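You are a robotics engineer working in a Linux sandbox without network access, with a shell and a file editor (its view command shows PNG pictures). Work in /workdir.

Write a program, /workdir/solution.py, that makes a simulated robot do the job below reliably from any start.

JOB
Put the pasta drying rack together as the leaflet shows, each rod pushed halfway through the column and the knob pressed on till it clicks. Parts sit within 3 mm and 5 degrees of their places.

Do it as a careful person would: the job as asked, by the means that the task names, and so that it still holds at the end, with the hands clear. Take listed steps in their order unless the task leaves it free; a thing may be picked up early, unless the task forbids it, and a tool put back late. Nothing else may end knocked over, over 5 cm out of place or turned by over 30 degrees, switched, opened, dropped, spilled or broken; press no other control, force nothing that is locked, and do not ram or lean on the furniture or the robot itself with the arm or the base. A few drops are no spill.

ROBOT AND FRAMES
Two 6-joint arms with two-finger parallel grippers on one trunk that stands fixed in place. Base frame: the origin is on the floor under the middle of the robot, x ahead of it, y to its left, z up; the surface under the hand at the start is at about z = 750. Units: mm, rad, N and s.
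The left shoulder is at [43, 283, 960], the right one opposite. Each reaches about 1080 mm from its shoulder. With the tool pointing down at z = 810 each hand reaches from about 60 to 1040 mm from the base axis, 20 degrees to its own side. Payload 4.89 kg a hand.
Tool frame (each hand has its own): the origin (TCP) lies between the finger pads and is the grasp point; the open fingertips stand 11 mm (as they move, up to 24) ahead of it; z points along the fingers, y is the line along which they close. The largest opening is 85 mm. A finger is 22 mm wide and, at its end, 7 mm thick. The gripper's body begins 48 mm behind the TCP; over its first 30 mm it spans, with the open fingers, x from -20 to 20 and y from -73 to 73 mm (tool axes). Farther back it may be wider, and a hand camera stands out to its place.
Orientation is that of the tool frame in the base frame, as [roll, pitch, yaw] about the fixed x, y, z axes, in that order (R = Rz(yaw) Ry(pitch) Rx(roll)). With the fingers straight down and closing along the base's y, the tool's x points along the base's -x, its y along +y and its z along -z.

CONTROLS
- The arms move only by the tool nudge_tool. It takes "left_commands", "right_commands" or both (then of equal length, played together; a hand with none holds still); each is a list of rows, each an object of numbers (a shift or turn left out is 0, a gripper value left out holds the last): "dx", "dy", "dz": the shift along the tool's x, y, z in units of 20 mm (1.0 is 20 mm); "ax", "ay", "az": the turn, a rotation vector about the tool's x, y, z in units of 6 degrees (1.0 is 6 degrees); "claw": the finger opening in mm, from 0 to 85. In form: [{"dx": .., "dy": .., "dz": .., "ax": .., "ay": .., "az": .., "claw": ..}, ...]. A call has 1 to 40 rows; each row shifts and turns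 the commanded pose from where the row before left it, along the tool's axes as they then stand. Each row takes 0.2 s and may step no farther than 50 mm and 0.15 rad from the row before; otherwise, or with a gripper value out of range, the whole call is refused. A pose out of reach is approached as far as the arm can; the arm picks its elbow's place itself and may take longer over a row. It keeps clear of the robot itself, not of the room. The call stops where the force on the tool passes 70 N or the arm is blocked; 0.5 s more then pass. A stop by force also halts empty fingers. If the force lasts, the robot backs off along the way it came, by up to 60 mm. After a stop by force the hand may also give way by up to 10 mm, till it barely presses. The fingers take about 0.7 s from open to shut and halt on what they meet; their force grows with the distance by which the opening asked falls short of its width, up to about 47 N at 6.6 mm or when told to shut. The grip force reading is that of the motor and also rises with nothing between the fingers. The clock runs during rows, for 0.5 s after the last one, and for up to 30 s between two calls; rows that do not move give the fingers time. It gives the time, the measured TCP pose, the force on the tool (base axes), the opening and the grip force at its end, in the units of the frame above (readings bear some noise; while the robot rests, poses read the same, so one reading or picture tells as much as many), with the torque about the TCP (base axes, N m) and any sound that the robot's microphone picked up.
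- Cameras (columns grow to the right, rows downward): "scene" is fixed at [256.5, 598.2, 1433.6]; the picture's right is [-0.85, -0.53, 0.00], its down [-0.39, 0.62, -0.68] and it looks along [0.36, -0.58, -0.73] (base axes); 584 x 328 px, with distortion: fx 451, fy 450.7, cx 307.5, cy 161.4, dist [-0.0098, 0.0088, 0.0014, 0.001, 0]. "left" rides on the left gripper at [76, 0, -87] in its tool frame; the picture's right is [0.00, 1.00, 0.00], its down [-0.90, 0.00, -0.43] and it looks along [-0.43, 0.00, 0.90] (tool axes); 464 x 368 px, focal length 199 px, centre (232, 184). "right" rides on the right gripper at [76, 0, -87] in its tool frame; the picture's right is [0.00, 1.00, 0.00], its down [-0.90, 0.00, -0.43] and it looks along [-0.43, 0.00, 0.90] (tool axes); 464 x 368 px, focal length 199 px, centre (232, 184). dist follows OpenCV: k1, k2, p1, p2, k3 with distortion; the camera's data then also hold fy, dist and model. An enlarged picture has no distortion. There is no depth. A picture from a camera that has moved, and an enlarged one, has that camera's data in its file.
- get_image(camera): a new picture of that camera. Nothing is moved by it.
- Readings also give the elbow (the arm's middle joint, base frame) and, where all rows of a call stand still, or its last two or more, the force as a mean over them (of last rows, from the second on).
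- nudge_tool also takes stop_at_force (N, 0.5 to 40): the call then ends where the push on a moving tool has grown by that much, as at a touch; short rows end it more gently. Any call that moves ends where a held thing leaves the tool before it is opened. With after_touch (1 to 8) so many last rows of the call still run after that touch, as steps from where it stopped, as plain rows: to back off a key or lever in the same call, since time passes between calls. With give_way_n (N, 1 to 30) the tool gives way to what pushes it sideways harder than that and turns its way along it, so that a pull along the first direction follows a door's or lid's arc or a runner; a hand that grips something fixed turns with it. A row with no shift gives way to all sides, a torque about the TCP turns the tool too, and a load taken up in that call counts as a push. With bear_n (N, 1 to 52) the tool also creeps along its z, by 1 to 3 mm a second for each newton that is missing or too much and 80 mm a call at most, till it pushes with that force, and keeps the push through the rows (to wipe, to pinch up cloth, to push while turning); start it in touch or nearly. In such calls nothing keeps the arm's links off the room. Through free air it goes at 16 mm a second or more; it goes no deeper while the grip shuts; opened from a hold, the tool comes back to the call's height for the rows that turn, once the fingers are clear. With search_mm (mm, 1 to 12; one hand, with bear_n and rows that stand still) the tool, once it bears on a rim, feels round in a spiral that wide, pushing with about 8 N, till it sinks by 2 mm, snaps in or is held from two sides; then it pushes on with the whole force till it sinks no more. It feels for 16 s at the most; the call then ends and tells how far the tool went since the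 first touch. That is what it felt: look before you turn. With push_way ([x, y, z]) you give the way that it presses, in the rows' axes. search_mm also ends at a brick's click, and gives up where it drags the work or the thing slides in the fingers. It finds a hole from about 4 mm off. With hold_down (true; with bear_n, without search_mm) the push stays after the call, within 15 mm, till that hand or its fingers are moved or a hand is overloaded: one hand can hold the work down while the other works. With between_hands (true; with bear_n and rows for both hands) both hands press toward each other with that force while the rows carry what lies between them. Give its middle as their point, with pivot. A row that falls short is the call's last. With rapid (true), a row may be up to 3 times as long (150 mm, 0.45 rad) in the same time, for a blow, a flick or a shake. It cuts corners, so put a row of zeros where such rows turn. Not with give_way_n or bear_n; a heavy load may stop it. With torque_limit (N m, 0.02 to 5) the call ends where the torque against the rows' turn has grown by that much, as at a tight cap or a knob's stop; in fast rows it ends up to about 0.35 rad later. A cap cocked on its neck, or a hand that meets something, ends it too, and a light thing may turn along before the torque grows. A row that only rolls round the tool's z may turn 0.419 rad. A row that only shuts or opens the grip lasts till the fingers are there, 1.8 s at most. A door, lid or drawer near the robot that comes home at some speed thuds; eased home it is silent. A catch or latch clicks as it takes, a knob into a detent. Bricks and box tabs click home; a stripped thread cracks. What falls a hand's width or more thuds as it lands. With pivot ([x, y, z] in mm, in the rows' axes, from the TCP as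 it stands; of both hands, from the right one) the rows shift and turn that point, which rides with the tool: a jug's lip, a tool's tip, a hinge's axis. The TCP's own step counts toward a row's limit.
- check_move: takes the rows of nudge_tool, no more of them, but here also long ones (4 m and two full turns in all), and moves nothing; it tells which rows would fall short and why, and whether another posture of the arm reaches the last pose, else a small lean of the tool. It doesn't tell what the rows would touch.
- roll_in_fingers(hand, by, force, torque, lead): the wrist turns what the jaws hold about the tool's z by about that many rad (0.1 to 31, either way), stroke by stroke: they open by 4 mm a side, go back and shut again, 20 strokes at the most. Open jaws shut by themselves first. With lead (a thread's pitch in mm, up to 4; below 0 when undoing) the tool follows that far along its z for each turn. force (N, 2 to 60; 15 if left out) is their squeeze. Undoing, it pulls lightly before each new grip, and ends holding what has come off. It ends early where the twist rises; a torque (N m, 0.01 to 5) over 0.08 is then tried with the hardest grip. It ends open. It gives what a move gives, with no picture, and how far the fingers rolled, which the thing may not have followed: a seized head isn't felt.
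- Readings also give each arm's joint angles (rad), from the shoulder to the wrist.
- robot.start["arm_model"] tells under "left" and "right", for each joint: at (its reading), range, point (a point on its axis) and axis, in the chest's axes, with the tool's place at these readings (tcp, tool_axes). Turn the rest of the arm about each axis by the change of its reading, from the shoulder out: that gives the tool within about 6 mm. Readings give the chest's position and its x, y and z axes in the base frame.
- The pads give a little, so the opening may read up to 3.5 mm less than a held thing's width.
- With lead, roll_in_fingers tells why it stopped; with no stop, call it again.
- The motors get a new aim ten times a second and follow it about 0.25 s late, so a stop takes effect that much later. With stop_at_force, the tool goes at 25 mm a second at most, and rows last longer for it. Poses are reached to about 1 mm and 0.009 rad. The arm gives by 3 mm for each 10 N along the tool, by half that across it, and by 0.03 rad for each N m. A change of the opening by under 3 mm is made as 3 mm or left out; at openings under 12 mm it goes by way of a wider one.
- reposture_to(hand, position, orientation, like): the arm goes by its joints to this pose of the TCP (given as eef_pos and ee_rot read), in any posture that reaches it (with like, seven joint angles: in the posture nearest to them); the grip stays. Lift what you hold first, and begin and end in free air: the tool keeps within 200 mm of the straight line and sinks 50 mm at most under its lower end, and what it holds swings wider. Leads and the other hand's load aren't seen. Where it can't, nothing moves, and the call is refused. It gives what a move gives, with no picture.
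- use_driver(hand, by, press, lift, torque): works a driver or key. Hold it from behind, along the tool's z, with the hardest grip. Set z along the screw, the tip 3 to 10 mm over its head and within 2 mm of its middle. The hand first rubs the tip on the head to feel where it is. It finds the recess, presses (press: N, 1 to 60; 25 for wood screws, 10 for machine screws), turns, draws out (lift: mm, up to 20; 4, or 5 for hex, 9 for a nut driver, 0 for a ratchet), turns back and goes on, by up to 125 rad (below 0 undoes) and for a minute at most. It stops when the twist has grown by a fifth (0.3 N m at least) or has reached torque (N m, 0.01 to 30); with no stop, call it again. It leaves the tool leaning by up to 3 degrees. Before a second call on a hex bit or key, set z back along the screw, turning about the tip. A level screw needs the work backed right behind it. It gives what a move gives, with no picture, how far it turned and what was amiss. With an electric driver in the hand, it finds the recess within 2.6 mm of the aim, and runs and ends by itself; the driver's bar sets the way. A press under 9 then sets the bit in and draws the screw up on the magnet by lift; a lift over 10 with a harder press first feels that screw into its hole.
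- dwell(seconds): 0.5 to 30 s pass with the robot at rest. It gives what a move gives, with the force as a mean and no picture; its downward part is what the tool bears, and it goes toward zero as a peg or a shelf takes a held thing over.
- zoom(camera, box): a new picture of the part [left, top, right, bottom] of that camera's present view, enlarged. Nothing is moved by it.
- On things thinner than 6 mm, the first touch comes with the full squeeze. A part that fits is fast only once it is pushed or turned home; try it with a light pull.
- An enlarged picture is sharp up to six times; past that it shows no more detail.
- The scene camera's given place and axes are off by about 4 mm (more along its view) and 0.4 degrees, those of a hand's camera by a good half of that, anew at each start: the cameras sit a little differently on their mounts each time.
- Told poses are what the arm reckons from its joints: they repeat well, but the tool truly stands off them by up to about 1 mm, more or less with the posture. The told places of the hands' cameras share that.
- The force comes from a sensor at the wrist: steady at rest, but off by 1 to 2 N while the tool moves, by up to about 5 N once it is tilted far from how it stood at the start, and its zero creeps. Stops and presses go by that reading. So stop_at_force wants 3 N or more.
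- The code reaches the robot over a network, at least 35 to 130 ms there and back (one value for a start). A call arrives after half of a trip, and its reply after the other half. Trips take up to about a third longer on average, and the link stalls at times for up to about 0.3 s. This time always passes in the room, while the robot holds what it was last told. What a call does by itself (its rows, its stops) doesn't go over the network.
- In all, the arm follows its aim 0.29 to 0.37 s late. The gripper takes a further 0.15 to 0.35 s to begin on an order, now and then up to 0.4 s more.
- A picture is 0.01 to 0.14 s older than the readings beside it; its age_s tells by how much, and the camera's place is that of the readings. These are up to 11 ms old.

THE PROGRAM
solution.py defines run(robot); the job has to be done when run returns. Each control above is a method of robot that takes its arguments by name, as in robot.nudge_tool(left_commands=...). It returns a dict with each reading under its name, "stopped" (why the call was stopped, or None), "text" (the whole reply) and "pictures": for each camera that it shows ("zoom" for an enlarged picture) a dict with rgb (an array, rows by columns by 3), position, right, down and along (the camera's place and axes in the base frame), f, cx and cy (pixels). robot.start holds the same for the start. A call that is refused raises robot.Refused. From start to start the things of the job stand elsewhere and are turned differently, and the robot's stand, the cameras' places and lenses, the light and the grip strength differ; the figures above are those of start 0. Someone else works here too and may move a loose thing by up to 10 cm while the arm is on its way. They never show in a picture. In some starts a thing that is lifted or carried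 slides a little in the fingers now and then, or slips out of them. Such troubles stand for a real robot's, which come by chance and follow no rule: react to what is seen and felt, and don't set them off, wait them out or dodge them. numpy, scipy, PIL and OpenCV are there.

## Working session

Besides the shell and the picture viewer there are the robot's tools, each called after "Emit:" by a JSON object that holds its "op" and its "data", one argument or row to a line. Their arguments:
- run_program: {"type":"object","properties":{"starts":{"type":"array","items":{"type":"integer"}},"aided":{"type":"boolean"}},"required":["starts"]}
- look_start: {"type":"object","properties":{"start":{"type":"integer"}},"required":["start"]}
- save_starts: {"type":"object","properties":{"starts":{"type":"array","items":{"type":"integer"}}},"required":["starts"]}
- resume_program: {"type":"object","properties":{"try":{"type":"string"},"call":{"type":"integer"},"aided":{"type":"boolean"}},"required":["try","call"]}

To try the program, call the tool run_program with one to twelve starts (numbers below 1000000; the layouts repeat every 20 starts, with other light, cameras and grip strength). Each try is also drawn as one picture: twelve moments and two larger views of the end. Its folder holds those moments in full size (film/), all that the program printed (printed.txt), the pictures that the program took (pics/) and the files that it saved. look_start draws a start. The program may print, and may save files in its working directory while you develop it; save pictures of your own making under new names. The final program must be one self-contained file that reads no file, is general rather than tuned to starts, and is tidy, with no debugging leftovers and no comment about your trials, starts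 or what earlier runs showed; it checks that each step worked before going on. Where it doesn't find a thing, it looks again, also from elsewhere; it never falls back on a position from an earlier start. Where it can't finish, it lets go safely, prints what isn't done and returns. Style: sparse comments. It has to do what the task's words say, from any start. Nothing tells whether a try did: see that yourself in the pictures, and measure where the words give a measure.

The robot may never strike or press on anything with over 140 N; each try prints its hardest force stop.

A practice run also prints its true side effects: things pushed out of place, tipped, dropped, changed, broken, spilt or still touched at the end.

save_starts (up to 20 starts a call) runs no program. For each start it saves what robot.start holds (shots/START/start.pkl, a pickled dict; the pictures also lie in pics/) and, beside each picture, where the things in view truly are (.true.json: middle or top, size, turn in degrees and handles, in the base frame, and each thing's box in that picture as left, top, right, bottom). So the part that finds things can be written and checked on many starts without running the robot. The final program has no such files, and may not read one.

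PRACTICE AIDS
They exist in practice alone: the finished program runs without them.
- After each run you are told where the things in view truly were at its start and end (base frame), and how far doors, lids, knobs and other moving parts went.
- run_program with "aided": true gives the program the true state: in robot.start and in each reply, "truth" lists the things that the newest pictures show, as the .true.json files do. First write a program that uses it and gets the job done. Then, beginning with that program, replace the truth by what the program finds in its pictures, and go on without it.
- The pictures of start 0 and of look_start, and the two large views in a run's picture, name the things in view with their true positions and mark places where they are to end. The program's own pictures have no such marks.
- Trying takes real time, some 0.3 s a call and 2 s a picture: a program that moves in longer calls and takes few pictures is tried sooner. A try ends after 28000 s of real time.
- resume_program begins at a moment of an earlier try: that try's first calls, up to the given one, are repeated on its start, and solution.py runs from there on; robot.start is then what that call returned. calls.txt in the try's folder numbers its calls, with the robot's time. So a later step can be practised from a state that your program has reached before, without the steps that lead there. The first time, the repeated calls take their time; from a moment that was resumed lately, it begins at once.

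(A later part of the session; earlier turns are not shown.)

```bash
cd /workdir/dev && cat m4_hand.py dbg.py
```

```text
# ---------------------------------------------------------------- hands

class Part:
    """A kind of part: its outline, its width in the fingers, its bulk as balls and how it looks from above."""

    def __init__(self, name, outline, width, balls, bar=None):
        self.name, self.outline, self.width, self.balls, self.bar = name, outline, width, balls, bar

    def at(self, pose):
        return Balls(pose(self.balls[:, :3]), self.balls[:, 3])


ROD_REST, COLUMN_REST = TABLE + 25, TABLE + 33
FOOT = Part("foot", foot_outline, 170, None, (TABLE + FOOT_THICK, 170, 170))
COLUMN = Part("column", column_outline, 34, beads(-3 * Z, 252 * Z, 17, 24), (COLUMN_REST, 275, 34))
ROD = Part("rod", rod_outline, 10, beads(-145 * Z, 145 * Z, 5, 42), (ROD_REST, 300, 10))
KNOB = Part("knob", knob_outline, 32, beads(-3 * Z, 0 * Z, 16, 2))
CLUTTER = Box(Pose([800, 0, TABLE]), [600, 900, 50])
MARGIN = 18.0


class Hand:
    def __init__(self, cell, name):
        self.cell, self.name, self.arm = cell, name, Arm(name, cell.reading)
        self.aim = self.haven = self.pose
        self.plain, self.mount = cell.reading["pictures"][name], MOUNT
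        self.other = self.part = self.held = self.source = self.pinch = None

    def read(self, key):
        return np.array(self.cell.reading[f"{self.name}_{key}"], float)

    @property
    def pose(self):
        return Pose(self.read("eef_pos"), Rotation.from_euler("xyz", self.read("ee_rot")).as_matrix())

    @property
    def opening(self):
        return float(np.clip(self.read("grip_width"), 0, 85))

    def shape(self, part=None, held=None):
        part, held = part or self.part, held or self.held
        if part is None:
            return gripper_balls(self.opening)
        return np.vstack([gripper_balls(part.width), np.c_[held(part.balls[:, :3]), part.balls[:, 3]]])

    def bulk(self, poses=None, shape=None):
        path = np.delete(self.read("joint angles"), 2) if poses is None else self.arm.solve_all(poses)
        return Balls(*self.arm.balls(path, self.shape() if shape is None else shape))

    def obstacles(self, skip=()):
        things = {**self.cell.things, "arm": self.other.bulk()}
        return [thing for name, thing in things.items() if not name.startswith(tuple(skip))]

    def gaps(self, path, shape, things):
        """For each thing, and for the arm itself, the free room at each posture."""
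        centres, radii = self.arm.balls(path, shape)
        gaps = [(thing.distance(centres) - 1.15 * radii).min(1) for thing in things]
        front = np.flatnonzero(shape[:, 2] > -140) - len(shape)
        own = norm(centres[:, front, None] - centres[:, None, :14], axis=-1) - radii[front, None] - radii[:14]
        return np.array(gaps + [own.min((1, 2))])

    def cost(self, poses, shape, things):
        path = self.arm.solve_all(poses)
        if path is None:
            return np.inf
        gaps = self.gaps(path, shape, things).min(1)
        return np.inf if gaps.min() < 0 else 2 * self.arm.strain(path) + np.exp(-gaps / 12).sum()

    def detour(self, pose):
        q = self.arm.solve(pose)
        return np.inf if q is None else 0.1 * norm(q - np.delete(self.read("joint angles"), 2))

    def route(self, goal):
        ends = [self.arm.solve(self.aim), self.arm.solve(goal)]
        if ends[0] is None:
            ends[0] = np.delete(self.read("joint angles"), 2)
        if ends[1] is None:
            raise Trouble(f"the {self.name} arm cannot reach there")
        shape, things, random = self.shape(), self.obstacles() + [CLUTTER], self.cell.random
        t = np.linspace(0, 1, 41)[:, None]
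        blend = np.hstack([(1 - t) ** 3, 3 * t * (1 - t) ** 2, 3 * t * t * (1 - t), t ** 3])
        for boldness in np.minimum(np.arange(500) / 50, 1):
            vias = []
            for q in ends:
                via = self.arm.poses(q + random.normal(0, 0.3 * boldness, 6) * [0.5, 0.4, 0.5, 1, 1, 1])[0]
                lifted = self.arm.solve(via + random.uniform(0, 300) * np.sqrt(boldness) * Z)
                vias.append(q if lifted is None else q + (lifted - q) * random.uniform(1, 1 + boldness))
            path = blend @ np.array([ends[0], *vias, ends[1]])
            gaps = self.gaps(path, shape, things)
            gone = np.r_[0, np.cumsum(norm(np.diff(self.arm.forward(path)[0], axis=0), axis=1))]
            needed = np.minimum(gaps[:, :1] + 0.2 * gone, gaps[:, -1:] + 0.2 * (gone[-1] - gone)) - 2
            if (gaps > np.minimum(needed, MARGIN)).all() and self.arm.allows(path[1:]):
                return path
        raise Trouble(f"no free way for the {self.name} arm")

    def send(self, rows, **options):
        self.cell.reading = self.cell.robot.nudge_tool(**{f"{self.name}_commands": rows}, **options)
        self.cell.sounds += str(self.cell.reading.get("heard") or "")
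        return not self.cell.reading["stopped"]

    def play(self, poses, **options):
        poses = poses + poses[-1:] * 2
        for first in range(0, len(poses), 40):
            batch = poses[first:first + 40]
            if not self.send(as_rows(self.aim, batch), **options):
                passed = [pose for a, b in zip([self.aim] + batch, batch) for pose in [a] + line(a, b, 0.5, 0.005)]
                self.aim = min(passed, key=self.pose.apart)
                self.check_grip()
                return False
            self.aim = batch[-1]
        self.check_grip()
        return True

    def slide(self, goal, step=12.0, feel=None):
        """Straight move. With feel it ends at that force and tells whether it got through."""
        if feel:
            return self.play(line(self.aim, goal, min(step, 5.0), 0.04), stop_at_force=feel)
        if not self.play(line(self.aim, goal, step, 0.06)):
            raise Trouble(f"the {self.name} arm was stopped")
        return True

    def travel(self, goal):
        poses = self.arm.poses(self.route(goal))
        effort = [max(norm(b.p - a.p) / 36, norm(rotvec(b.R @ a.R.T)) / 0.12) for a, b in zip(poses, poses[1:])]
        effort = np.r_[0, np.cumsum(effort)] * (1.4 if self.part else 1)
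        count = int(effort[-1]) + 4
        pace = np.cumsum(np.minimum(np.minimum(np.arange(count) + 1, count - np.arange(count)), 4))
        marks = np.interp(pace[:-1] / pace[-1] * effort[-1], effort, np.arange(len(poses)))
        steps = [poses[int(m)].toward(poses[min(int(m) + 1, len(poses) - 1)], m % 1) for m in marks]
        arrived = self.play(steps + [goal])
        if self.pose.apart(self.aim) > 3:
            self.aim = self.pose
        self.haven = self.aim
        if not arrived or self.pose.apart(goal) > 25:
            raise Trouble(f"the {self.name} arm did not get through")

    def bring(self, point, target):
        """Shifts until that point of the tool reads as at the target, since the arm follows its aim only coarsely."""
        for _ in range(3):
            miss = target - self.pose(point)
            if norm(miss) < 0.7:
                return
            self.slide(self.aim + 0.8 * miss)

    def claw(self, opening):
        if opening:
            self.part = None
        if abs(opening - self.opening) > 3:
            self.send([{"claw": opening}, {}, {}])

    def check_grip(self):
        if self.part and not -4.5 < self.opening - self.part.width < 3:
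            name, self.part = self.part.name, None
            self.cell.places[name] = self.pose.p
            raise Trouble(f"the {name} is not in the fingers")

    def park(self):
        self.travel(Pose([480, -430 * self.arm.side, 1080], DOWN))

    def picture(self):
        self.plain = self.cell.robot.get_image(camera=self.name)["pictures"][self.name]
        return self.plain

    def view(self, picture):
        blockers = [thing for name, thing in self.cell.things.items() if name.startswith("spoke")]
        blockers.append(self.other.bulk(shape=gripper_balls(self.other.opening)))
        return View(picture, self.pose, self.mount, self.opening, blockers)

    def look(self):
        return self.view(self.picture())

    def zoom(self, points, margin):
        view, points = self.view(self.plain), np.atleast_2d(points)
        uv = np.clip(view.project(points), 0, view.size)
        extent = np.ptp(uv, axis=0) + 2 * margin * view.scale(points.mean(0))
        half = view.size * np.clip((extent / view.size).max(), 1 / 6, 1) / 2
        middle = np.clip((uv.min(0) + uv.max(0)) / 2, half, view.size - half)
        box = [int(round(edge)) for edge in np.r_[middle - half, middle + half]]
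        return self.view(self.cell.robot.zoom(camera=self.name, box=box)["pictures"]["zoom"])

    def calibrate(self, pictures):
        views = [GripperView(picture, Pose(), MOUNT, 85) for picture in pictures]
        seen, _ = fit(views, gripper_outline, MOUNT, (5, 5, 9, 0.35, 0.35, 0.35), count=3000)
        self.mount = MOUNT @ seen.inv() @ MOUNT

    def peer(self, target, distance, slants=(0, 20, 35), bearings=circle(8)):
        """Takes the camera to where it has the target in the clear part of its picture."""
        things, shape, options = self.obstacles(), gripper_balls(85), []
        screens = self.obstacles(skip=("table", "foot", "column", "board"))
        for slant in rad(slants):
            for bearing in bearings if slant else [0]:
                way = slanted(slant, bearing)
                sight = target + np.outer(np.linspace(40, distance, 40), way)
                hidden = min(thing.distance(sight).min() for thing in screens) < 20
                for spin in circle(8):
                    R = frame(-way, heading(spin)) @ rot(Y * rad(10))
                    pose = Pose(target + distance * way - R @ MOUNT.p, R)
                    price = abs(slant - rad(slants[0])) + hidden + self.detour(pose)
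                    options.append((price + self.cost([pose], shape, things + [CLUTTER]), pose))
        self.travel(self.cell.cheapest(options, "to look from"))
        self.claw(85)


# ======== dev only ========
import pickle as _pk, sys as _sys, time as _time, traceback as _tb
from PIL import Image as _Im
np.set_printoptions(suppress=True, linewidth=200, precision=1)
_S = dict(n=0, call=0, ims=[], truth=None)
def _log(*a):
    with open('dbg.txt', 'a') as f: print(*a, file=f)
def _six(a, b):
    d = a.inv() @ b
    return np.r_[d.p, np.degrees(rotvec(d.R))]
def _where():
    f = _sys._getframe(2); o = []
    while f and len(o) < 3:
        n = f.f_code.co_name
        if n not in ('send', 'play', '<genexpr>', '<listcomp>', 'picture', 'f'): o.append(n)
        f = f.f_back
    return '<'.join(o)
_fit = fit
def fit(views, outline, guess, reach, pivot=None, count=2000):
    P, q = _fit(views, outline, guess, reach, pivot, count)
    _S['n'] += 1; pv = pivot or guess
    _log('  FIT %d %s %s q=%.2f' % (_S['n'], _where(), outline.__name__[:-8], q), 'd', _six(pv, P @ guess.inv() @ pv), 'at', P.p, 'z', P.z.round(3).tolist())
    for v in views:
        im = v.rgb.astype(np.uint8).copy()
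        for u in v.project(P(v.visible(outline, P)[:, :3])): cv2.circle(im, (int(round(u[0])), int(round(u[1]))), 1, (0, 80, 255), -1)
        cv2.putText(im, '%d %s %.2f' % (_S['n'], _where()[:30], q), (3, 16), 0, .55, (255, 0, 255), 2)
        _S['ims'].append(im)
    _Im.fromarray(np.hstack(_S['ims'][-len(views):])).save('fit%03d.jpg' % _S['n'], quality=88); _S['ims'] = []
    pp = lambda p: None if p is None else (p.p, p.R)
    _S.setdefault('fits', []).append(dict(n=_S['n'], where=_where(), outline=outline.__name__, guess=pp(guess), reach=reach, pivot=pp(pivot), count=count, got=pp(P), q=q,
        views=[dict(id=v.pid, tool=pp(v.tool), camera=pp(v.camera), opening=v.opening, blockers=[(b.centres, b.radii) for b in v.blockers]) for v in views]))
    return P, q
_sup = support
def support(views, outline, pose, shifts=None):
    if shifts is not None: return _sup(views, outline, pose, shifts)
    q = _sup(views, outline, pose); _log('  SUP', _where(), outline.__name__[:-8], 'q=%.2f' % q); return q
_vi = View.__init__
def _view_init(self, picture, *a, **k):
    _vi(self, picture, *a, **k); self.pid = picture.get('pid')
View.__init__ = _view_init
def _trouble_init(self, *a):
    Exception.__init__(self, *a); _log('  TROUBLE', a, _where())
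Trouble.__init__ = _trouble_init
class _Spy:
    def __init__(s, r):
        s.r = r; s.start = r.start; s.Refused = r.Refused; s.pics = {}
        for c, p in r.start['pictures'].items(): s.keep(p, '0' + c)
    def keep(s, p, pid):
        p['pid'] = pid; s.pics[pid] = dict(png=cv2.imencode('.png', p['rgb'])[1], f=p['f'], cx=p['cx'], cy=p['cy'])
    def __getattr__(s, name):
        def f(**k):
            _S['call'] += 1
            l = getattr(s.r, name)(**k)
            if name == 'nudge_tool':
                h = 'left' if 'left_commands' in k else 'right'; o = 'right' if h == 'left' else 'left'
                _log('%d t=%.0f %s %s n=%d' % (_S['call'], l['time'], h[0].upper(), _where(), len(k[h + '_commands'])), l[h + '_eef_pos'], 'F', l[h + '_ft_force'], 'w', l[h + '_grip_width'],
                      ('Fo %s' % l[o + '_ft_force']) if norm(l[o + '_ft_force']) > 4 else '', ('STOP ' + l['stopped'][:110]) if l['stopped'] else '', ('HEARD ' + str(l['heard'])) if l.get('heard') else '')
            for p in (l.get('pictures') or {}).values(): s.keep(p, _S['call'])
            if l.get('truth') and name != 'nudge_tool':
                _log('    truth', [(t['name'][-4:], *map(int, t['centre']), int(t['yaw']), t['tilt']) for t in l['truth'] if 'board' not in t['name'] and 'leaf' not in t['name'] and not ('rod' in t['name'] and t['centre'][2] == 775)])
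            return l
        return f
_run = run
def run(robot):
    spy = _Spy(robot); t = _time.process_time()
    try: _run(spy)
    except Exception as e: _log('CRASH', _tb.format_exc()); print('CRASH', repr(e))
    _log('cpu', round(_time.process_time() - t), 'calls', _S['call'], 'pics', len(spy.pics))
    _pk.dump(dict(pics=spy.pics, fits=_S.get('fits')), open('log.pkl', 'wb'))
```

```bash
cd /workdir/dev && head -c 29000 m5_job.py
```

```text
# ---------------------------------------------------------------- finding the parts

def best(results):
    return max(results, key=lambda result: result[1])


class Cell:
    """The robot, and what is known of the things on the table."""

    def __init__(self, robot):
        self.robot, self.reading, self.sounds = robot, robot.start, ""
        self.random, self.doubt = np.random.default_rng(0), 0.0
        self.things = {"table": Box(Pose([850, 0, TABLE - 100]), [600, 900, 100]),
                       "trunk": Box(Pose([0, 0, 400]), [200, 600, 410]),
                       "mast": Box(Pose([-30, 0, 1200]), [130, 110, 500])}
        self.places, self.bare, self.table, self.leaflet, self.rack = {}, [], None, None, None
        self.left, self.right = Hand(self, "left"), Hand(self, "right")
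        self.left.other, self.right.other = self.right, self.left
        self.standing, self.threaded = False, 0

    def cheapest(self, options, purpose):
        options = [(price + self.doubt * self.random.random(), choice) for price, choice in options if price < np.inf]
        if not options:
            raise Trouble(f"there is no room {purpose}")
        return min(options, key=lambda option: option[0])[1]

    def forget(self, prefix):
        self.things = {name: thing for name, thing in self.things.items() if not name.startswith(prefix)}

    def survey(self):
        views = []
        for hand in (self.left, self.right):
            shots = [(hand.plain, hand.pose)]
            eye = np.array([520, -230 * hand.arm.side, 1330]) + self.doubt * self.random.uniform(-80, 80, 3)
            for tilt in rad([3, 28]):
                R = rot(-tilt * Y) @ DOWN
                hand.travel(Pose(eye - R @ MOUNT.p, R))
                shots.append((hand.picture(), hand.pose))
            hand.calibrate([picture for picture, _ in shots])
            views += [View(picture, pose, hand.mount, 85) for picture, pose in shots[1:]]
        self.table, self.leaflet = table_outline(views), find_leaflet(views)
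        if self.leaflet is None:
            raise Trouble("the leaflet's stand is not in sight")
        sheet = self.leaflet @ Pose(LEAFLET_SLOPE / 2, frame(LEAFLET_SLOPE, X))
        self.things["leaflet"] = Box(sheet, [6, LEAFLET_HALF + 6, norm(LEAFLET_SLOPE) / 2 + 3])
        self.things["leaflet base"] = Box(self.leaflet @ Pose(97 * X), [100, LEAFLET_HALF + 6, 4])
        for part in (FOOT, COLUMN, ROD, KNOB):
            spots = [spot for view in views[::2] for spot in self.spot(part, view)]
            if spots:
                top = max(score for score, _ in spots) - (0.2 if part is ROD else 0)
                self.places[part.name] = np.median([pose.p for score, pose in spots if score >= top], axis=0)
        self.bare = np.vstack([bare_spots(view) for view in views])
        self.right.park()
        self.find_rack()

    def spot(self, part, view):
        """Rough poses of what looks like that part, as (score, pose), likeliest first."""
        ground = view.on_level(view.pixels(), TABLE + 25)
        usable = (view.sees(ground) & (depth_inside(self.table, ground) > -25)).astype(np.uint8)
        sheet = view.project(self.leaflet(leaflet_border(5).reshape(-1, 3)))
        usable = cv2.fillConvexPoly(usable, cv2.convexHull(np.clip(sheet, -9e3, 9e3).astype(np.int32)), 0) > 0
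        if part is KNOB:
            return [(score, Pose(view.on_level(uv, TABLE + 22))) for score, uv in red_blobs(view, usable)]
        return [(score, Pose(middle, frame(way, Z))) for score, middle, way in find_bars(view, usable, *part.bar)]

    def locate(self, part, hand, study):
        """Looks where the part was last, then all over the table. Gives what study makes of it."""
        last = self.places.get(part.name)
        grid = [np.array([x, y, TABLE]) for x in (480, 720) for y in (0, 280, -280, 560, -560)]
        agenda = [(place, 0) for place in (grid if last is None else [last] + sorted(grid, key=lambda g: norm(g - last)))]
        while agenda:
            place, followed = agenda.pop(0)
            place = np.r_[place[:2], TABLE + 25]
            looker = self.send_to_look(hand, place, 300 if part in (FOOT, KNOB) and not self.standing else 420)
            if looker is None:
                continue
            view = looker.look()
            spots = self.spot(part, view)
            found = study(looker, view, [spot for spot in spots if norm(spot[1].p - place) < 170])
            if found:
                return found
            if followed < 2:
                agenda[:0] = [(pose.p, followed + 1) for _, pose in spots[:2 - followed] if norm(pose.p - place) > 40]
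        raise Trouble(f"the {part.name} is nowhere to be seen")

    def send_to_look(self, hand, *where):
        for looker in (hand, hand.other):
            if not looker.part and not looker.pinch:
                try:
                    looker.peer(*where)
                    return looker
                except Trouble:
                    pass
        return None

    def find_rack(self):
        self.place_rack(self.locate(FOOT, self.left, self.study_foot))

    def place_rack(self, rack):
        self.rack, self.places["foot"] = rack, rack.p
        self.things["foot"] = Box(rack.back(FOOT_THICK / 2), [FOOT_HALF, FOOT_HALF, FOOT_THICK / 2])
        if self.standing:
            self.things["column"] = Capsule(rack.p, rack((COLUMN_TOP - 5) * Z), COLUMN_RADIUS)
        for k in range(self.threaded):
            self.things[f"spoke {k}"] = ROD.at(rack @ HOLES[k])

    def study_foot(self, hand, view, spots):
        for _, rough in spots[:2]:
            foot, quality = fit([view], foot_outline, Pose(rough.p, frame(Z, rough.z)), (25, 25, 0, 0, 0, 8))
            if quality < 0.6:
                continue
            turns = [foot.turned(Z * turn, foot.p) for turn in circle(4)]
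            if self.standing:
                return min(turns, key=self.rack.apart)
            close = hand.zoom(foot.p, 30)
            wood = np.median(close.tone, axis=(0, 1))
            cut = [np.mean(norm(sample(close.tone, close.project(turn(MORTISE_ENDS))) - wood, axis=2) > 35)
                   for turn in turns[:2]]
            if np.ptp(cut) > 0.25:
                return turns[int(np.argmax(cut))]
        return None

    def study_column(self, hand, view, spots):
        for _, rough in spots[:2]:
            close = hand.zoom(rough([[0, 0, -140], [0, 0, 140]]), 40)
            results = []
            for flip in (0, np.pi):
                column = rough.turned(Z * flip, rough.p).back(125)
                column, _ = fit([close], shaft_outline, column, (20, 10, 25, 4, 0, 0), rough)
                rolls = [column @ Pose(R=rot(Z * roll)) for roll in circle(18) / 2]
                column, _ = best(search([close], column_outline, roll, (0, 0, 12, 0, 0, 5), count=80) for roll in rolls)
                results.append(fit([close], column_outline, column, (1, 1, 2, 0, 0, 6)))
            column, quality = best(results)
            if quality > 0.6:
                for _, knob in self.spot(KNOB, view)[:1]:
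                    self.things["knob"], self.places["knob"] = Capsule(knob.p - 5 * Z, knob.p + 5 * Z, 17), knob.p
                return column, [close]
        return None

    def study_rod(self, hand, view, spots):
        for _, rough in sorted(spots, key=lambda spot: (-min(spot[0], 0.75), norm(spot[1].p - self.rack.p)))[:3]:
            close = hand.zoom(rough([[0, 0, -ROD_HALF], [0, 0, ROD_HALF]]), 25)
            rod, quality = fit([close], rod_outline, rough, (25, 8, 20, 2, 0, 0))
            if quality > 0.65:
                self.forget("rod")
                for i, (score, other) in enumerate(spots):
                    if score > 0.7 and other is not rough:
                        self.things[f"rod {i}"] = ROD.at(other)
                return rod, [close]
        return None

    def study_knob(self, hand, view, spots):
        for _, rough in spots[:1]:
            views = [hand.zoom(rough.p, 30)]
            sight = unit(view.camera.p - rough.p)
            hand.peer(rough.p, 230, (45, 35), [b for b in circle(12) if between(slanted(rad(40), b), sight) > 0.5])
            views.append(hand.zoom(rough.p, 40))
            blobs = [red_blobs(close, True) for close in views]
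            if not all(blobs):
                return None
            middle = crossing([close.camera.p for close in views], [v.rays(b[0][1]) for v, b in zip(views, blobs)])
            results = []
            for axis in [Z, -Z] + [slanted(KNOB_LYING, bearing) for bearing in circle(12)]:
                guess = Pose(middle + 2 * axis, frame(axis, X + 0.1 * Z))
                results.append(search(views, knob_outline, guess, (3, 3, 3, 0, 0, 15), Pose(middle), 300))
            knob, quality = fit(views, knob_outline, best(results)[0], (2, 2, 2, 0, 0, 10), Pose(middle))
            if quality > 0.45:
                return knob, views
        return None


# ---------------------------------------------------------------- the job

APPROACH, ROD_GRIP, STAND_OFF, KNOB_BERTH = 60.0, 60.0, ROD_HALF + COLUMN_RADIUS + 40, 205.0


def knob_height(axis):
    return (KNOB_PROFILE @ [-axis[2], norm(axis[:2])]).max()


def grasp_at(point, R, width, room, depth):
    """Tool pose with that point between the pads, drawn back till the fingertips stay within the room below it."""
    corner = 11 * abs(R[2, 0]) + (width / 2 + 12) * abs(R[2, 1])
    return Pose(point, R).back(max(depth, fingertip(width) - (room - corner) / -R[2, 2]))


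class Job(Cell):
    def __init__(self, robot):
        super().__init__(robot)
        self.slots = []

    def take(self, hand, part, pose, views, choose_grasp, reach):
        for _ in range(3):
            self.places[part.name] = pose(part.balls[:, :3].mean(0))
            grasp = choose_grasp(pose)
            hand.claw(part.width + 18)
            hand.travel(grasp.back(APPROACH))
            near = hand.zoom(pose.p, 35) if part is KNOB else hand.look()
            pivot = Pose(grasp.p, frame(Z, np.cross(grasp.y, Z)))
            planned, pose = pose, fit(views + [near], part.outline, pose, reach, pivot)[0]
            if support([near], part.outline, pose) < 0.25:
                raise Trouble(f"the {part.name} is not where it was")
            if pose.apart(planned) < 8:
                break
        else:
            raise Trouble(f"the {part.name} does not lie still")
        held = grasp.inv() @ planned
        grasp = pose @ held.inv()
        hand.slide(grasp.back(40))
        if not hand.slide(hand.aim + (grasp.p - hand.pose.p), feel=8) and norm(hand.pose.p - grasp.p) > 3:
            raise Trouble(f"the fingers met something beside the {part.name}")
        hand.claw(0)
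        hand.part, hand.held, hand.source = part, hand.pose.inv() @ pose, pose
        hand.check_grip()
        hand.haven = hand.aim + 55 * Z
        hand.slide(hand.haven, 9)

    def set_down(self, hand, place):
        tool, width = place @ hand.held.inv(), hand.part.width
        self.places[hand.part.name] = place(hand.part.balls[:, :3].mean(0))
        hand.travel(tool + 55 * Z)
        hand.slide(tool + 18 * Z)
        hand.slide(tool + -1.5 * Z, 2.5, feel=4)
        hand.claw(width + 16)
        hand.haven = hand.aim.back(APPROACH)
        hand.slide(hand.haven)

    def measure_held(self, hand, views, reach):
        pose, quality = fit(views, hand.part.outline, hand.pose @ hand.held, reach, hand.pose.back(-12), 4000)
        if quality < 0.25:
            raise Trouble(f"the {hand.part.name} has shifted in the fingers")
        hand.held = hand.pose.inv() @ pose
        return pose

    # -------- column

    def column_seats(self, held):
        hand, things = self.left, self.left.obstacles(skip=("arm", "foot", "table"))
        for turn in (0, np.pi):
            seat = self.rack.turned(Z * turn, self.rack.p)
            tool = seat @ held.inv()
            yield (hand.cost([tool + 60 * Z, tool], hand.shape(COLUMN, held), things)
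                   + hand.cost([tool.back(APPROACH)], gripper_balls(60), things)), seat

    def column_grasp(self, column):
        if abs(column.p[2] - COLUMN_REST) < 4 and "board" not in self.things:
            board = Pose([*column.p[:2], TABLE], frame(Z, column.z))
            self.things["board"] = Box(board @ Pose([125, 16, 0]), [160, 75, 8])
            self.things["board peg"] = Box(board @ Pose([62, 57, 0]), [5, 5, 18])
            for along in (35, 125):
                self.things[f"board cradle {along}"] = Box(board @ Pose(along * X), [6, 28, 25])
        hand, things, options = self.left, self.left.obstacles(), []
        for along, lean, roll, room in product((90, 75, 102, 62), rad([30, 42, 18]), rad([0, 15, -15, 30, -30]), (22, 15)):
            R = rot(column.z * roll) @ frame(column.z, Z) @ frame(-np.cos(lean) * X - np.sin(lean) * Z, -Z)
            grasp = grasp_at(column(along * Z), R, COLUMN.width, room, 5)
            depth = grasp.inv()(column(along * Z))[2]
            price = hand.cost([grasp.back(APPROACH), grasp], gripper_balls(COLUMN.width + 18), things)
            if price < np.inf and depth < 16:
                price += abs(along - 90) / 60 + abs(lean - rad(30)) + abs(roll) + depth / 10
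                options.append((price + min(price for price, _ in self.column_seats(grasp.inv() @ column)), grasp))
        return self.cheapest(options, "to grasp the column")

    def stand_column(self):
        hand, helper = self.left, self.right
        if hand.part is None:
            column, views = self.locate(COLUMN, hand, self.study_column)
            self.take(hand, COLUMN, column, views, self.column_grasp, (6, 6, 10, 1, 6, 1.5))
        seat = self.cheapest(self.column_seats(hand.held), "to stand the column up")
        hand.travel((seat + 55 * Z) @ hand.held.inv())
        across = azimuth(hand.pose.y) + rad([0, 25, -25, 45, -45, 180, 155, 205, 135, 225])
        helper.peer(seat(90 * Z), 300, (60, 50, 40), across)
        views = [helper.look(), hand.look()]
        column = self.measure_held(hand, views, (15, 1.5, 15, 3, 10, 3))
        for view in views:
            view.blockers.append(COLUMN.at(column))
        foot, quality = fit(views, foot_outline, seat, (6, 6, 0, 0, 0, 3))
        if quality < 0.25:
            raise Trouble("the foot is not where it was")
        if foot.apart(seat) > 4:
            self.place_rack(foot)
        seat, tenon = foot, hand.held(-TENON * Z)
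        hand.slide((seat + (TENON + 5) * Z) @ hand.held.inv())
        for shift in [0 * Z] + [2.5 * heading(bearing) for bearing in circle(6)]:
            hand.bring(tenon, seat.p + 5 * Z + shift)
            above = hand.aim
            hand.slide(above + -(TENON + 14) * Z, 2.5, feel=14)
            if hand.pose(hand.held.p)[2] < seat.p[2] + 3:
                break
            hand.slide(above)
        else:
            raise Trouble("the column does not go into the foot")
        hand.claw(60)
        hand.haven = hand.aim.back(APPROACH)
        hand.slide(hand.haven)
        column, quality = fit([helper.look(), hand.look()], column_outline, seat, (4, 4, 8, 2, 2, 4))
        if quality < 0.5 or abs(column.p[2] - seat.p[2]) > 3:
            raise Trouble("the column does not stand in the foot")
        self.standing = True
        self.place_rack(Pose(self.rack.p, frame(Z, column.x)))
        helper.park()

    # -------- rods

    def rod_grasp(self, rod):
        hand, things, options = self.right, self.right.obstacles(), []
        racked = abs(rod.p[2] - ROD_REST) < 4 and abs(rod.z[2]) < 0.03
        styles = [(ROD_GRIP, rad(30), 15)] if racked else [(behind, 0, 4) for behind in (0, 30, -30, 60, -60)]
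        for (behind, lean, room), side, roll in product(styles, (1, -1), rad([0, 10, -10, 20, -20] if racked else [0])):
            way = side * rod.z
            R = rot(way * roll) @ frame(way, Z) @ frame(np.sin(lean) * Z - np.cos(lean) * X, -Z)
            grasp = grasp_at(rod.p - behind * way, R, ROD.width, room, 12)
            poses = [grasp.back(APPROACH), grasp.back(0 if racked else 3), grasp + 55 * Z]
            price = abs(behind) / 100 + 2 * abs(roll) + self.right.detour(grasp)
            options.append((price + hand.cost(poses, gripper_balls(ROD.width + 18), things), grasp))
        return self.cheapest(options, "to grasp the rod")

    def plan_threading(self, k):
        """From which side the rod goes in, and how the other hand steadies the column; both in the rack's frame."""
        hand, holder = self.right, self.left
        things, pushes = hand.obstacles(skip=("arm", "column")), []
        for flip, roll in product((0, np.pi), rad([0, 15, -15, 30, -30, 45, -45])):
            hole = HOLES[k] @ Pose(R=rot(X * flip) @ rot(Z * roll))
            poses = [(self.rack @ hole).back(d) @ hand.held.inv() for d in (STAND_OFF + 15, 140, 70, 0)]
            price = hand.cost(poses, hand.shape(), things)
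            price += hand.cost([poses[-1], poses[-1].back(APPROACH)], gripper_balls(ROD.width + 16), things)
            if price < np.inf:
                pushes.append((price + abs(roll), hole, hand.bulk(poses + [poses[-1].back(APPROACH)], gripper_balls(26))))
        things = holder.obstacles(skip=("arm", "column")) + [ROD.at(self.rack @ HOLES[k])]
        pinches, options = [self.left.pinch] if self.left.pinch else [], []
        for slant, bearing, side in product(rad([35, 20, 50]), circle(18), (1, -1)):
            R = frame(-slanted(slant, bearing), side * heading(bearing))
            pinches.append(Pose((COLUMN_TOP - 6) * Z - R @ [3 * side, 0, fingertip(COLUMN.width) - 5], R))
        for pinch in pinches:
            tool = self.rack @ pinch
            price = holder.cost([tool.back(APPROACH), tool], gripper_balls(50), things)
            if price < np.inf:
                price += 0.6 * (pinch is not self.left.pinch) + 0.5 * (pinch.x[2] > 0) + abs(between(pinch.z, -Z) - rad(35))
                bulk = holder.bulk([tool], gripper_balls(COLUMN.width))
                for push_price, hole, swept in pushes:
                    gap = (swept.distance(bulk.centres) - 1.3 * bulk.radii).min()
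                    if gap > 5:
                        options.append((price + push_price + 2 * np.exp(-gap / 15), (hole, pinch)))
        return self.cheapest(options, "to push the rod in")

    def steady(self, pinch):
        """Pinches the column's top: it has play in the foot, and a rod would wedge if it tipped."""
        holder = self.left
        if pinch is self.left.pinch:
            return
        self.unsteady()
        holder.claw(50)
        holder.travel((self.rack @ pinch).back(APPROACH))
        column, quality = fit([holder.look()], column_outline, self.rack, (8, 8, 1, 0, 0, 1))
        if quality < 0.25:
            raise Trouble("the column is not where it was")
        if norm(column.p - self.rack.p) > 2.5:
            self.place_rack(self.rack + (column.p - self.rack.p) * [1, 1, 0])
        tool = column @ pinch
        holder.slide(tool.back(28))
        if not holder.slide(holder.aim + (tool.p - holder.pose.p), feel=8):
            raise Trouble("the fingers met the column's top")
        self.left.pinch = pinch
        holder.claw(0)
        if abs(holder.opening - COLUMN.width) > 4:
            raise Trouble("the column's top is not in the fingers")

    def unsteady(self):
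        if self.left.pinch:
            self.left.pinch = None
            self.left.claw(50)
            self.left.slide(self.left.haven)

    def fetch_rod(self):
        hand = self.right
        while hand.part is None:
            rod, views = self.locate(ROD, hand, self.study_rod)
            self.take(hand, ROD, rod, views, self.rod_grasp, (6, 6, 12, 0, 8, 1.5))
            way = hand.held.z * -np.sign(hand.held.z[0])
            hand.held = Pose(hand.held.p, frame(way, -Z))
            hand.source = Pose(hand.source.p, hand.pose.R @ hand.held.R)

    def thread_rod(self):
        hand, k = self.right, self.threaded
        self.fetch_rod()
        hole, pinch = self.plan_threading(k)
        self.steady(pinch)
        for _ in range(3):
            start = (self.rack @ hole).back(STAND_OFF)
            hand.travel(start @ hand.held.inv())
            wide = hand.look()
            rod = self.measure_held(hand, [wide], (15, 1, 12, 0.5, 12, 0.5))
            if norm(rod(ROD_HALF * Z) - start(ROD_HALF * Z)) < 10:
                break
        close = hand.zoom([rod(ROD_HALF * Z), (self.rack @ hole).p], 25)
        rod = self.measure_held(hand, [wide, close], (2, 1, 2, 0.5, 1.5, 0.5))
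        close.blockers.append(ROD.at(rod))
        column, quality = fit([close], column_outline, self.rack, (2, 5, 2, 1.5, 0, 0),
                              Pose((self.rack @ hole).p, frame(start.z, Z)))
        if quality < 0.25:
            raise Trouble("the hole is not where it should be")
        seat, tip = column @ hole, hand.held(ROD_HALF * Z)
        entry = seat.back(ROD_HALF + COLUMN_RADIUS + 6)
        hand.slide(entry @ hand.held.inv())
        hand.bring(tip, entry(ROD_HALF * Z))
        for left in (125, 60, 0):
            rod = hand.pose @ hand.held
            if not hand.slide(hand.aim + (seat.p - rod(left * Z)), feel=12):
                raise Trouble("the rod does not slide through")
        hand.claw(ROD.width + 16)
        view = hand.look()
        view.blockers.append(COLUMN.at(column))
        rod, quality = fit([view], rod_outline, seat, (2, 2, 20, 2, 2, 0))
        hand.haven = hand.aim.back(APPROACH)
        hand.slide(hand.haven)
        self.threaded += 1
        self.place_rack(self.rack)

    # -------- knob

    def knob_grasps(self, knob, leans):
        hand, things = self.left, self.left.obstacles(skip=("knob",))
        bearings = azimuth(knob.z) + circle(2) if abs(knob.z[2]) < 0.7 else circle(16)
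        for bearing, lean in product(bearings, rad(leans)):
            R = frame(-Z, heading(bearing)) @ rot(Y * lean)
            grasp = grasp_at(knob.p, R, KNOB.width, knob_height(knob.z) - 2, 9)
            poses = [grasp.back(APPROACH), grasp + Z, grasp + 55 * Z]
            yield hand.cost(poses, gripper_balls(KNOB.width + 18), things) + hand.detour(grasp), grasp

    def knob_rests(self, held):
        """Where on the bare table the knob can be left, upright or else on its side."""
        hand, things = self.left, self.left.obstacles(skip=("knob",))
        room = np.min([thing.distance(self.bare) for thing in hand.obstacles(skip=("knob", "table"))], axis=0)
        spots = self.bare[(room > 70) & (norm(self.bare - self.rack.p, axis=1) > KNOB_BERTH + 30)]
        spots = spots[np.argsort(norm(spots - self.places["knob"], axis=1) - 0.5 * spots[:, 1])][:12:4]
        for tilt, spot, bearing in product((0, KNOB_LYING, -KNOB_LYING), spots, circle(8)):
            lean = wrap(np.arctan2(held.z[0], -held.z[2]) - tilt)
            if abs(lean) < rad(68):
                R = frame(-Z, heading(bearing)) @ rot(Y * lean) @ held.R
                rest = Pose(spot + knob_height(R[:, 2]) * Z, R)
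                tool = rest @ held.inv()
                price = hand.cost([tool + 55 * Z, tool + Z, tool.back(APPROACH)], gripper_balls(KNOB.width + 16), things)
                yield price + 5 * abs(tilt) + lean ** 2 + hand.detour(tool), rest

    def turning_grasp(self, knob):
        leans = [0, 20, -20, 40, -40] if knob.z[2] > 0.7 else [20, -20, 30, -30, 40, -40, 50, -50, 60, -60]
        wanted = 0 if knob.z[2] > 0.7 else rad(40) if knob.z[2] > -0.7 else rad(50)
        grasps = [(price + 3 * abs(between(grasp.z, -Z) - wanted), grasp) for price, grasp in self.knob_grasps(knob, leans)]
        return self.cheapest([(price + min([p for p, _ in self.knob_rests(grasp.inv() @ knob)], default=np.inf), grasp)
                              for price, grasp in sorted(grasps, key=lambda option: option[0])[:20] if price < np.inf],
                             "to turn the knob over")

    def ready_knob(self):
        """Gets the knob upright, by way of its side if need be, and clear of where the rods will stand out."""
        hand = self.left
        for _ in range(6):
            if hand.part is None:
                knob, views = self.locate(KNOB, hand, self.study_knob)
                self.things["knob"], self.places["knob"] = KNOB.at(knob), knob.p
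                if knob.z[2] > 0.9 and (self.threaded or norm(knob.p - self.rack.p) > KNOB_BERTH):
                    return knob, views
                self.take(hand, KNOB, knob, views, self.turning_grasp, (5, 5, 4, 0, 0, 6))
                self.forget("knob")
            self.measure_held(hand, [hand.zoom(hand.pose(hand.held.p), 32)], (6, 1, 8, 3, 15, 3))
            self.set_down(hand, self.cheapest(self.knob_rests(hand.held), "to set the knob down"))
        raise Trouble("the knob does not stay upright")

    def knob_seats(self, held):
        things = self.left.obstacles(skip=("column", "knob"))
        for turn in circle(16):
            seat = self.rack @ Pose((COLUMN_TOP + KNOB_BASE) * Z, rot(Z * turn))
            tool = seat @ held.inv()
            yield self.left.cost([tool + 40 * Z, tool], gripper_balls(46), things) + self.left.detour(tool), seat

    def knob_grasp(self, knob):
        grasps = self.knob_grasps(knob, [0, 15, -15, 30, -30, 45, -45])
        return self.cheapest([(price + 2 * between(grasp.z, -Z), grasp) for price, grasp in grasps], "to grasp the knob")

    def press_knob(self):
        hand = self.left
        self.unsteady()
        self.right.park()
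        if hand.part is None:
            self.take(hand, KNOB, *self.ready_knob(), self.knob_grasp, (5, 5, 4, 0, 0, 6))
            self.forget("knob")
        seat = self.cheapest(self.knob_seats(hand.held), "to put the knob on")
        tool = seat @ hand.held.inv()
        hand.travel(tool + (30 * Z - 20 * tool.x))
        close = hand.zoom([seat.p - KNOB_BASE * Z, hand.pose(hand.held.p)], 28)
        knob = self.measure_held(hand, [close], (6, 1, 8, 3, 12, 3))
        close.blockers.append(KNOB.at(knob))
        column, quality = fit([close], column_outline, self.rack, (6, 6, 1, 0, 0, 0))
        if quality < 0.25:
            raise Trouble("the column is not where it was")
        seat = seat + (column.p - self.rack.p)
        hand.slide((seat + (PEG + 5) * Z) @ hand.held.inv())
        hand.bring(hand.held(-KNOB_BASE * Z), seat.p + (PEG + 5 - KNOB_BASE) * Z)
        self.sounds = ""
        hand.slide(hand.aim + -(PEG + 10) * Z, 1.5, feel=5)
        if hand.pose(hand.held.p)[2] > seat.p[2] + 5:
            raise Trouble("the knob does not go over the peg")
        touch = hand.aim
        for _ in range(8):
            if "snap" in self.sounds or hand.read("ft_force")[2] > 52:
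                break
            hand.slide(hand.aim + -3 * Z, 1.5)
        hand.slide(touch, 4)
        hand.claw(KNOB.width + 16)
        hand.haven = hand.aim.back(APPROACH)
        hand.slide(hand.haven)

    # -------- setbacks

    def back_out(self):
        for hand in (self.right, self.left):
            if hand.pinch:
                self.unsteady()
            if hand.aim.apart(hand.haven) > 3:
                if hand.part is None:
                    hand.claw(min(hand.opening + 20, 85))
                if not hand.slide(hand.haven, feel=25) and hand.part:
                    hand.claw(hand.part.width + 16)
                    hand.slide(hand.aim.back(APPROACH), feel=25)
                hand.haven = hand.aim

    def put_back(self):
        for hand in (self.right, self.left):
            if hand.part is KNOB:
                self.set_down(hand, self.cheapest(self.knob_rests(hand.held), "to set the knob down"))
            elif hand.part:
                self.set_down(hand, hand.source)

    def attempt(self, step):
        for failures in range(6):
            self.doubt = 0.3 * failures
            try:
                if failures:
                    self.back_out()
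                if failures and failures % 2 == 0:
                    self.put_back()
                    if self.rack:
                        self.right.park()
                        self.find_rack()
                step()
                return None
            except (Trouble, self.robot.Refused) as trouble:
                reason = trouble
        return reason

    def withdraw(self):
        for action in (self.back_out, self.put_back, self.back_out, self.left.park, self.right.park):
            with suppress(Trouble, self.robot.Refused):
                action()


def run(robot):
    job = Job(robot)
    steps = [("finding the parts", job.survey), ("the column", job.stand_column), ("readying the knob", job.ready_knob),
             *((f"rod {k + 1}", job.thread_rod) for k in range(6)), ("the knob", job.press_knob)]
    for i, (_, step) in enumerate(steps):
        reason = job.attempt(step)
        if reason:
            print(f"Not done: {', '.join(name for name, _ in steps[i:])} ({reason}).")
            break
    job.withdraw()
```

```bash
cd /workdir/dev && cat mock.py p1.py fits.py g10.py; ls ../runs ../shots | head -80; cat ../shots/0/pics/*scene.true.json 2>/dev/null | head -c 3000; ls ../shots/0 ../shots/0/pics
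```

```text
"""kinematic mock: no physics, no pictures"""
import pickle,json,time,sys
exec(open('/workdir/dev/core.py').read())
np.set_printoptions(suppress=True,linewidth=190,precision=2)
def layout(s):
    th={}
    for ss in (s,s+20):
      for c in('scene','left','right'):
        for x in json.load(open(f'/workdir/shots/{ss}/pics/000_{c}.true.json'))['things']: th.setdefault(x['name'],{})[tuple(x['centre'])]=x
    return {k:list(v.values()) for k,v in th.items()}
class Mock:
    class Refused(Exception): pass
    def __init__(s,n=0):
        s.start=pickle.load(open(f'/workdir/shots/{n}/start.pkl','rb'));s.l=dict(s.start);s.arms={h:Arm(h,s.start) for h in('left','right')};s.rows=0
    def nudge_tool(s,**k):
        h='left' if 'left_commands' in k else 'right';l=s.l=dict(s.l)
        P=Pose(l[h+'_eef_pos'],Rotation.from_euler('xyz',l[h+'_ee_rot']).as_matrix())
        assert 1<=len(k[h+'_commands'])<=40
        for r in k[h+'_commands']:
            v=np.array([r.get(n,0) for n in('dx','dy','dz','ax','ay','az')])*np.r_[20,20,20,rad([6,6,6])]
            assert norm(v[:3])<=50 and norm(v[3:])<=.15,v
            P=P.nudged(v);s.rows+=1
            if 'claw' in r: l[h+'_grip_width']=r['claw'] or s.width(h,P)
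        l[h+'_eef_pos']=P.p;l[h+'_ee_rot']=Rotation.from_matrix(P.R).as_euler('xyz')
        q=s.arms[h].solve(P);assert q is not None,'unreachable';l[h+'_joint angles']=np.insert(q,2,0)
        return l
def leaflet_into(job,c,yaw):
    job.leaflet=Pose([*c[:2],TABLE],rot(Z*yaw))@Pose([-92,0,0])
    sheet = job.leaflet @ Pose(LEAFLET_SLOPE / 2, frame(LEAFLET_SLOPE, X))
    job.things["leaflet"] = Box(sheet, [6, LEAFLET_HALF + 6, norm(LEAFLET_SLOPE) / 2 + 3])
    job.things["leaflet base"] = Box(job.leaflet @ Pose(97 * X), [100, LEAFLET_HALF + 6, 4])
from mock import *
for s in range(20):
    L=layout(s);job=Job(Mock(s));f=L['pasta rack foot'][0];lf=L['pasta rack leaflet'][0]
    leaflet_into(job,lf['centre'],rad(lf['yaw']+90));job.standing=True
    R=frame(X,Z)@frame(np.sin(rad(30))*Z-np.cos(rad(30))*X,-Z);g=grasp_at(-60*X,R,10,15,12);h=job.right;h.part=ROD;h.held=g.inv()@Pose([0,0,0],frame(X,Z))
    o=''
    for k in (0,5):
      o+=' | '
      for phi in range(110,360,10):
        job.forget('spoke');job.threaded=k;job.place_rack(Pose([*f['centre'][:2],774],rot(Z*rad(phi-180-105-30*k))))
        things=h.obstacles(skip=('arm','column'));res='k'
        for roll in rad([0,15,-15,30,-30,45,-45]):
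            hole=HOLES[k]@Pose(R=rot(Z*roll));poses=[(job.rack@hole).back(d)@h.held.inv() for d in (STAND_OFF+15,140,70,0)]
            if h.arm.solve_all(poses) is not None: res='c'
            if h.cost(poses,h.shape(),things)<np.inf: res='.' if roll==0 else str(int(abs(np.degrees(roll))/15+.5));break
        o+=res
    print('%2d'%s,f['centre'][:2],np.array(lf['centre'][:2])-f['centre'][:2],'\t',o)
print(' '*43+''.join(str(p//10%10) for p in range(110,360,10)))
import sys,glob
from PIL import Image
# fits.py run n n n ... [run n n ...] -> tiles
T=[]
for a in sys.argv[1:]:
    if '_' in a: d=sorted(glob.glob('/workdir/runs/'+a+'*'))[0];continue
    r=a.split('-')
    for n in range(int(r[0]),int(r[-1])+1):
        im=Image.open(d+'/fit%03d.jpg'%n);T+=[im.crop((x,0,x+464,368)) for x in range(0,im.width,464)]
c=min(4,len(T));W=Image.new('RGB',(464*c,368*((len(T)+c-1)//c)))
for k,t in enumerate(T): W.paste(t,(k%c*464,k//c*368))
W.save('/workdir/pics/m.png')
from mock import *
from PIL import Image
ims=[]
for s in (4,13,14,3):
    d=pickle.load(open(f'../shots/{s}/start.pkl','rb'));p=d['pictures']['scene']
    C=Pose(p['position'],np.c_[p['right'],p['down'],p['along']]);im=cv2.resize(np.clip(p['rgb']**.7*5.3,0,255).astype(np.uint8),None,fx=1.6,fy=1.6)
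    pr=lambda P:tuple(int(1.6*v) for v in (lambda l:l[:2]/l[2]*p['f']+[p['cx'],p['cy']])(C.inv()(P)))
    def seg(a,b,c):
        for t in np.linspace(0,1,60):
            P=np.array(a)*(1-t)+t*np.array(b)
            if C.inv()(P)[2]>50: cv2.circle(im,pr(P),1,c,-1)
    seg((0,0,800),(0,0,1600),(255,0,0));seg((-60,0,800),(-60,0,1600),(255,255,0))
    for z in(800,1000,1200,1400,1500): seg((-30,0,z),(60,0,z),(0,255,0))
    for a,b in(((160,-520),(160,520)),((160,520),(-100,520)),((-100,520),(-100,-520)),((-100,-520),(160,-520))): seg((*a,800),(*b,800),(0,255,255))
    ims.append(im);print(p['position'])
Image.fromarray(np.vstack([np.hstack(ims[:2]),np.hstack(ims[2:])])).save('../pics/m2.png')
../runs:
002_start0
003_start0
005_start0
006_start0
007_start0
008_start0
009_start0
010_start0
011_start0
012_start0
012_start10
012_start18
012_start7

../shots:
0
1
10
11
12
13
14
15
16
17
18
19
2
20
21
22
23
24
25
26
27
28
29
3
30
31
32
33
34
35
36
37
38
39
4
5
6
7
8
9
{"time_s": 0.0, "things": [{"name": "pasta rack foot", "centre": [634.0, 83.0, 762.0], "size": [170.0, 170.0, 24.0], "yaw": -14.0, "tilt": 0, "foot_top_z": [750.0, 774.0], "box": [226, 114, 343, 206]}, {"name": "rack column", "centre": [599.0, 316.0, 783.0], "size": [34.0, 34.0, 289.0], "yaw": -86.0, "tilt": 90, "foot_top_z": [763.0, 803.0], "box": [155, 202, 302, 283]}, {"name": "drying rod", "centre": [576.0, -80.0, 775.0], "size": [300.0, 10.0, 10.0], "yaw": 1.0, "tilt": 9, "foot_top_z": [769.0, 781.0], "box": [290, 93, 412, 144]}, {"name": "drying rod", "centre": [576.0, -120.0, 775.0], "size": [300.0, 10.0, 10.0], "yaw": 1.0, "tilt": 9, "foot_top_z": [769.0, 781.0], "box": [299, 84, 419, 132]}, {"name": "drying rod", "centre": [577.0, -160.0, 775.0], "size": [300.0, 10.0, 10.0], "yaw": 1.0, "tilt": 9, "foot_top_z":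 [769.0, 781.0], "box": [308, 75, 426, 121]}, {"name": "drying rod", "centre": [577.0, -200.0, 775.0], "size": [300.0, 10.0, 10.0], "yaw": 1.0, "tilt": 9, "foot_top_z": [769.0, 781.0], "box": [316, 67, 433, 111]}, {"name": "drying rod", "centre": [577.0, -240.0, 775.0], "size": [300.0, 10.0, 10.0], "yaw": 1.0, "tilt": 9, "foot_top_z": [769.0, 781.0], "box": [324, 59, 439, 102]}, {"name": "drying rod", "centre": [578.0, -280.0, 775.0], "size": [300.0, 10.0, 10.0], "yaw": 1.0, "tilt": 9, "foot_top_z": [769.0, 781.0], "box": [332, 52, 445, 92]}, {"name": "rack knob", "centre": [490.0, 252.0, 774.0], "size": [32.0, 32.0, 33.0], "yaw": 173.0, "tilt": 0, "foot_top_z": [758.0, 791.0], "box": [290, 235, 308, 257]}, {"name": "rod board", "centre": [577.0, -181.0, 763.0], "size": [250.0, 320.0, 26.0], "yaw": -89.0, "tilt": 0, "foot_top_z": [750.0, 775.0], "box": [281, 55, 451, 160]}, {"name": "column board", "centre": [599.0, 332.0, 762.0], "size": [150.0, 320.0, 25.0], "yaw": -86.0, "tilt": 0, "foot_top_z": [750.0, 775.0], "box": [119, 193, 324, 335]}, {"name": "pasta rack leaflet", "centre": [901.0, -40.0, 883.0], "size": [420.0, 193.0, 265.0], "yaw": -87.0, "tilt": 0, "foot_top_z": [750.0, 1015.0], "box": [105, -3, 299, 155]}]}../shots/0:
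pics
start.pkl

../shots/0/pics:
000_left.json
000_left.png
000_left.true.json
000_right.json
000_right.png
000_right.true.json
000_scene.json
000_scene.png
000_scene.true.json
```

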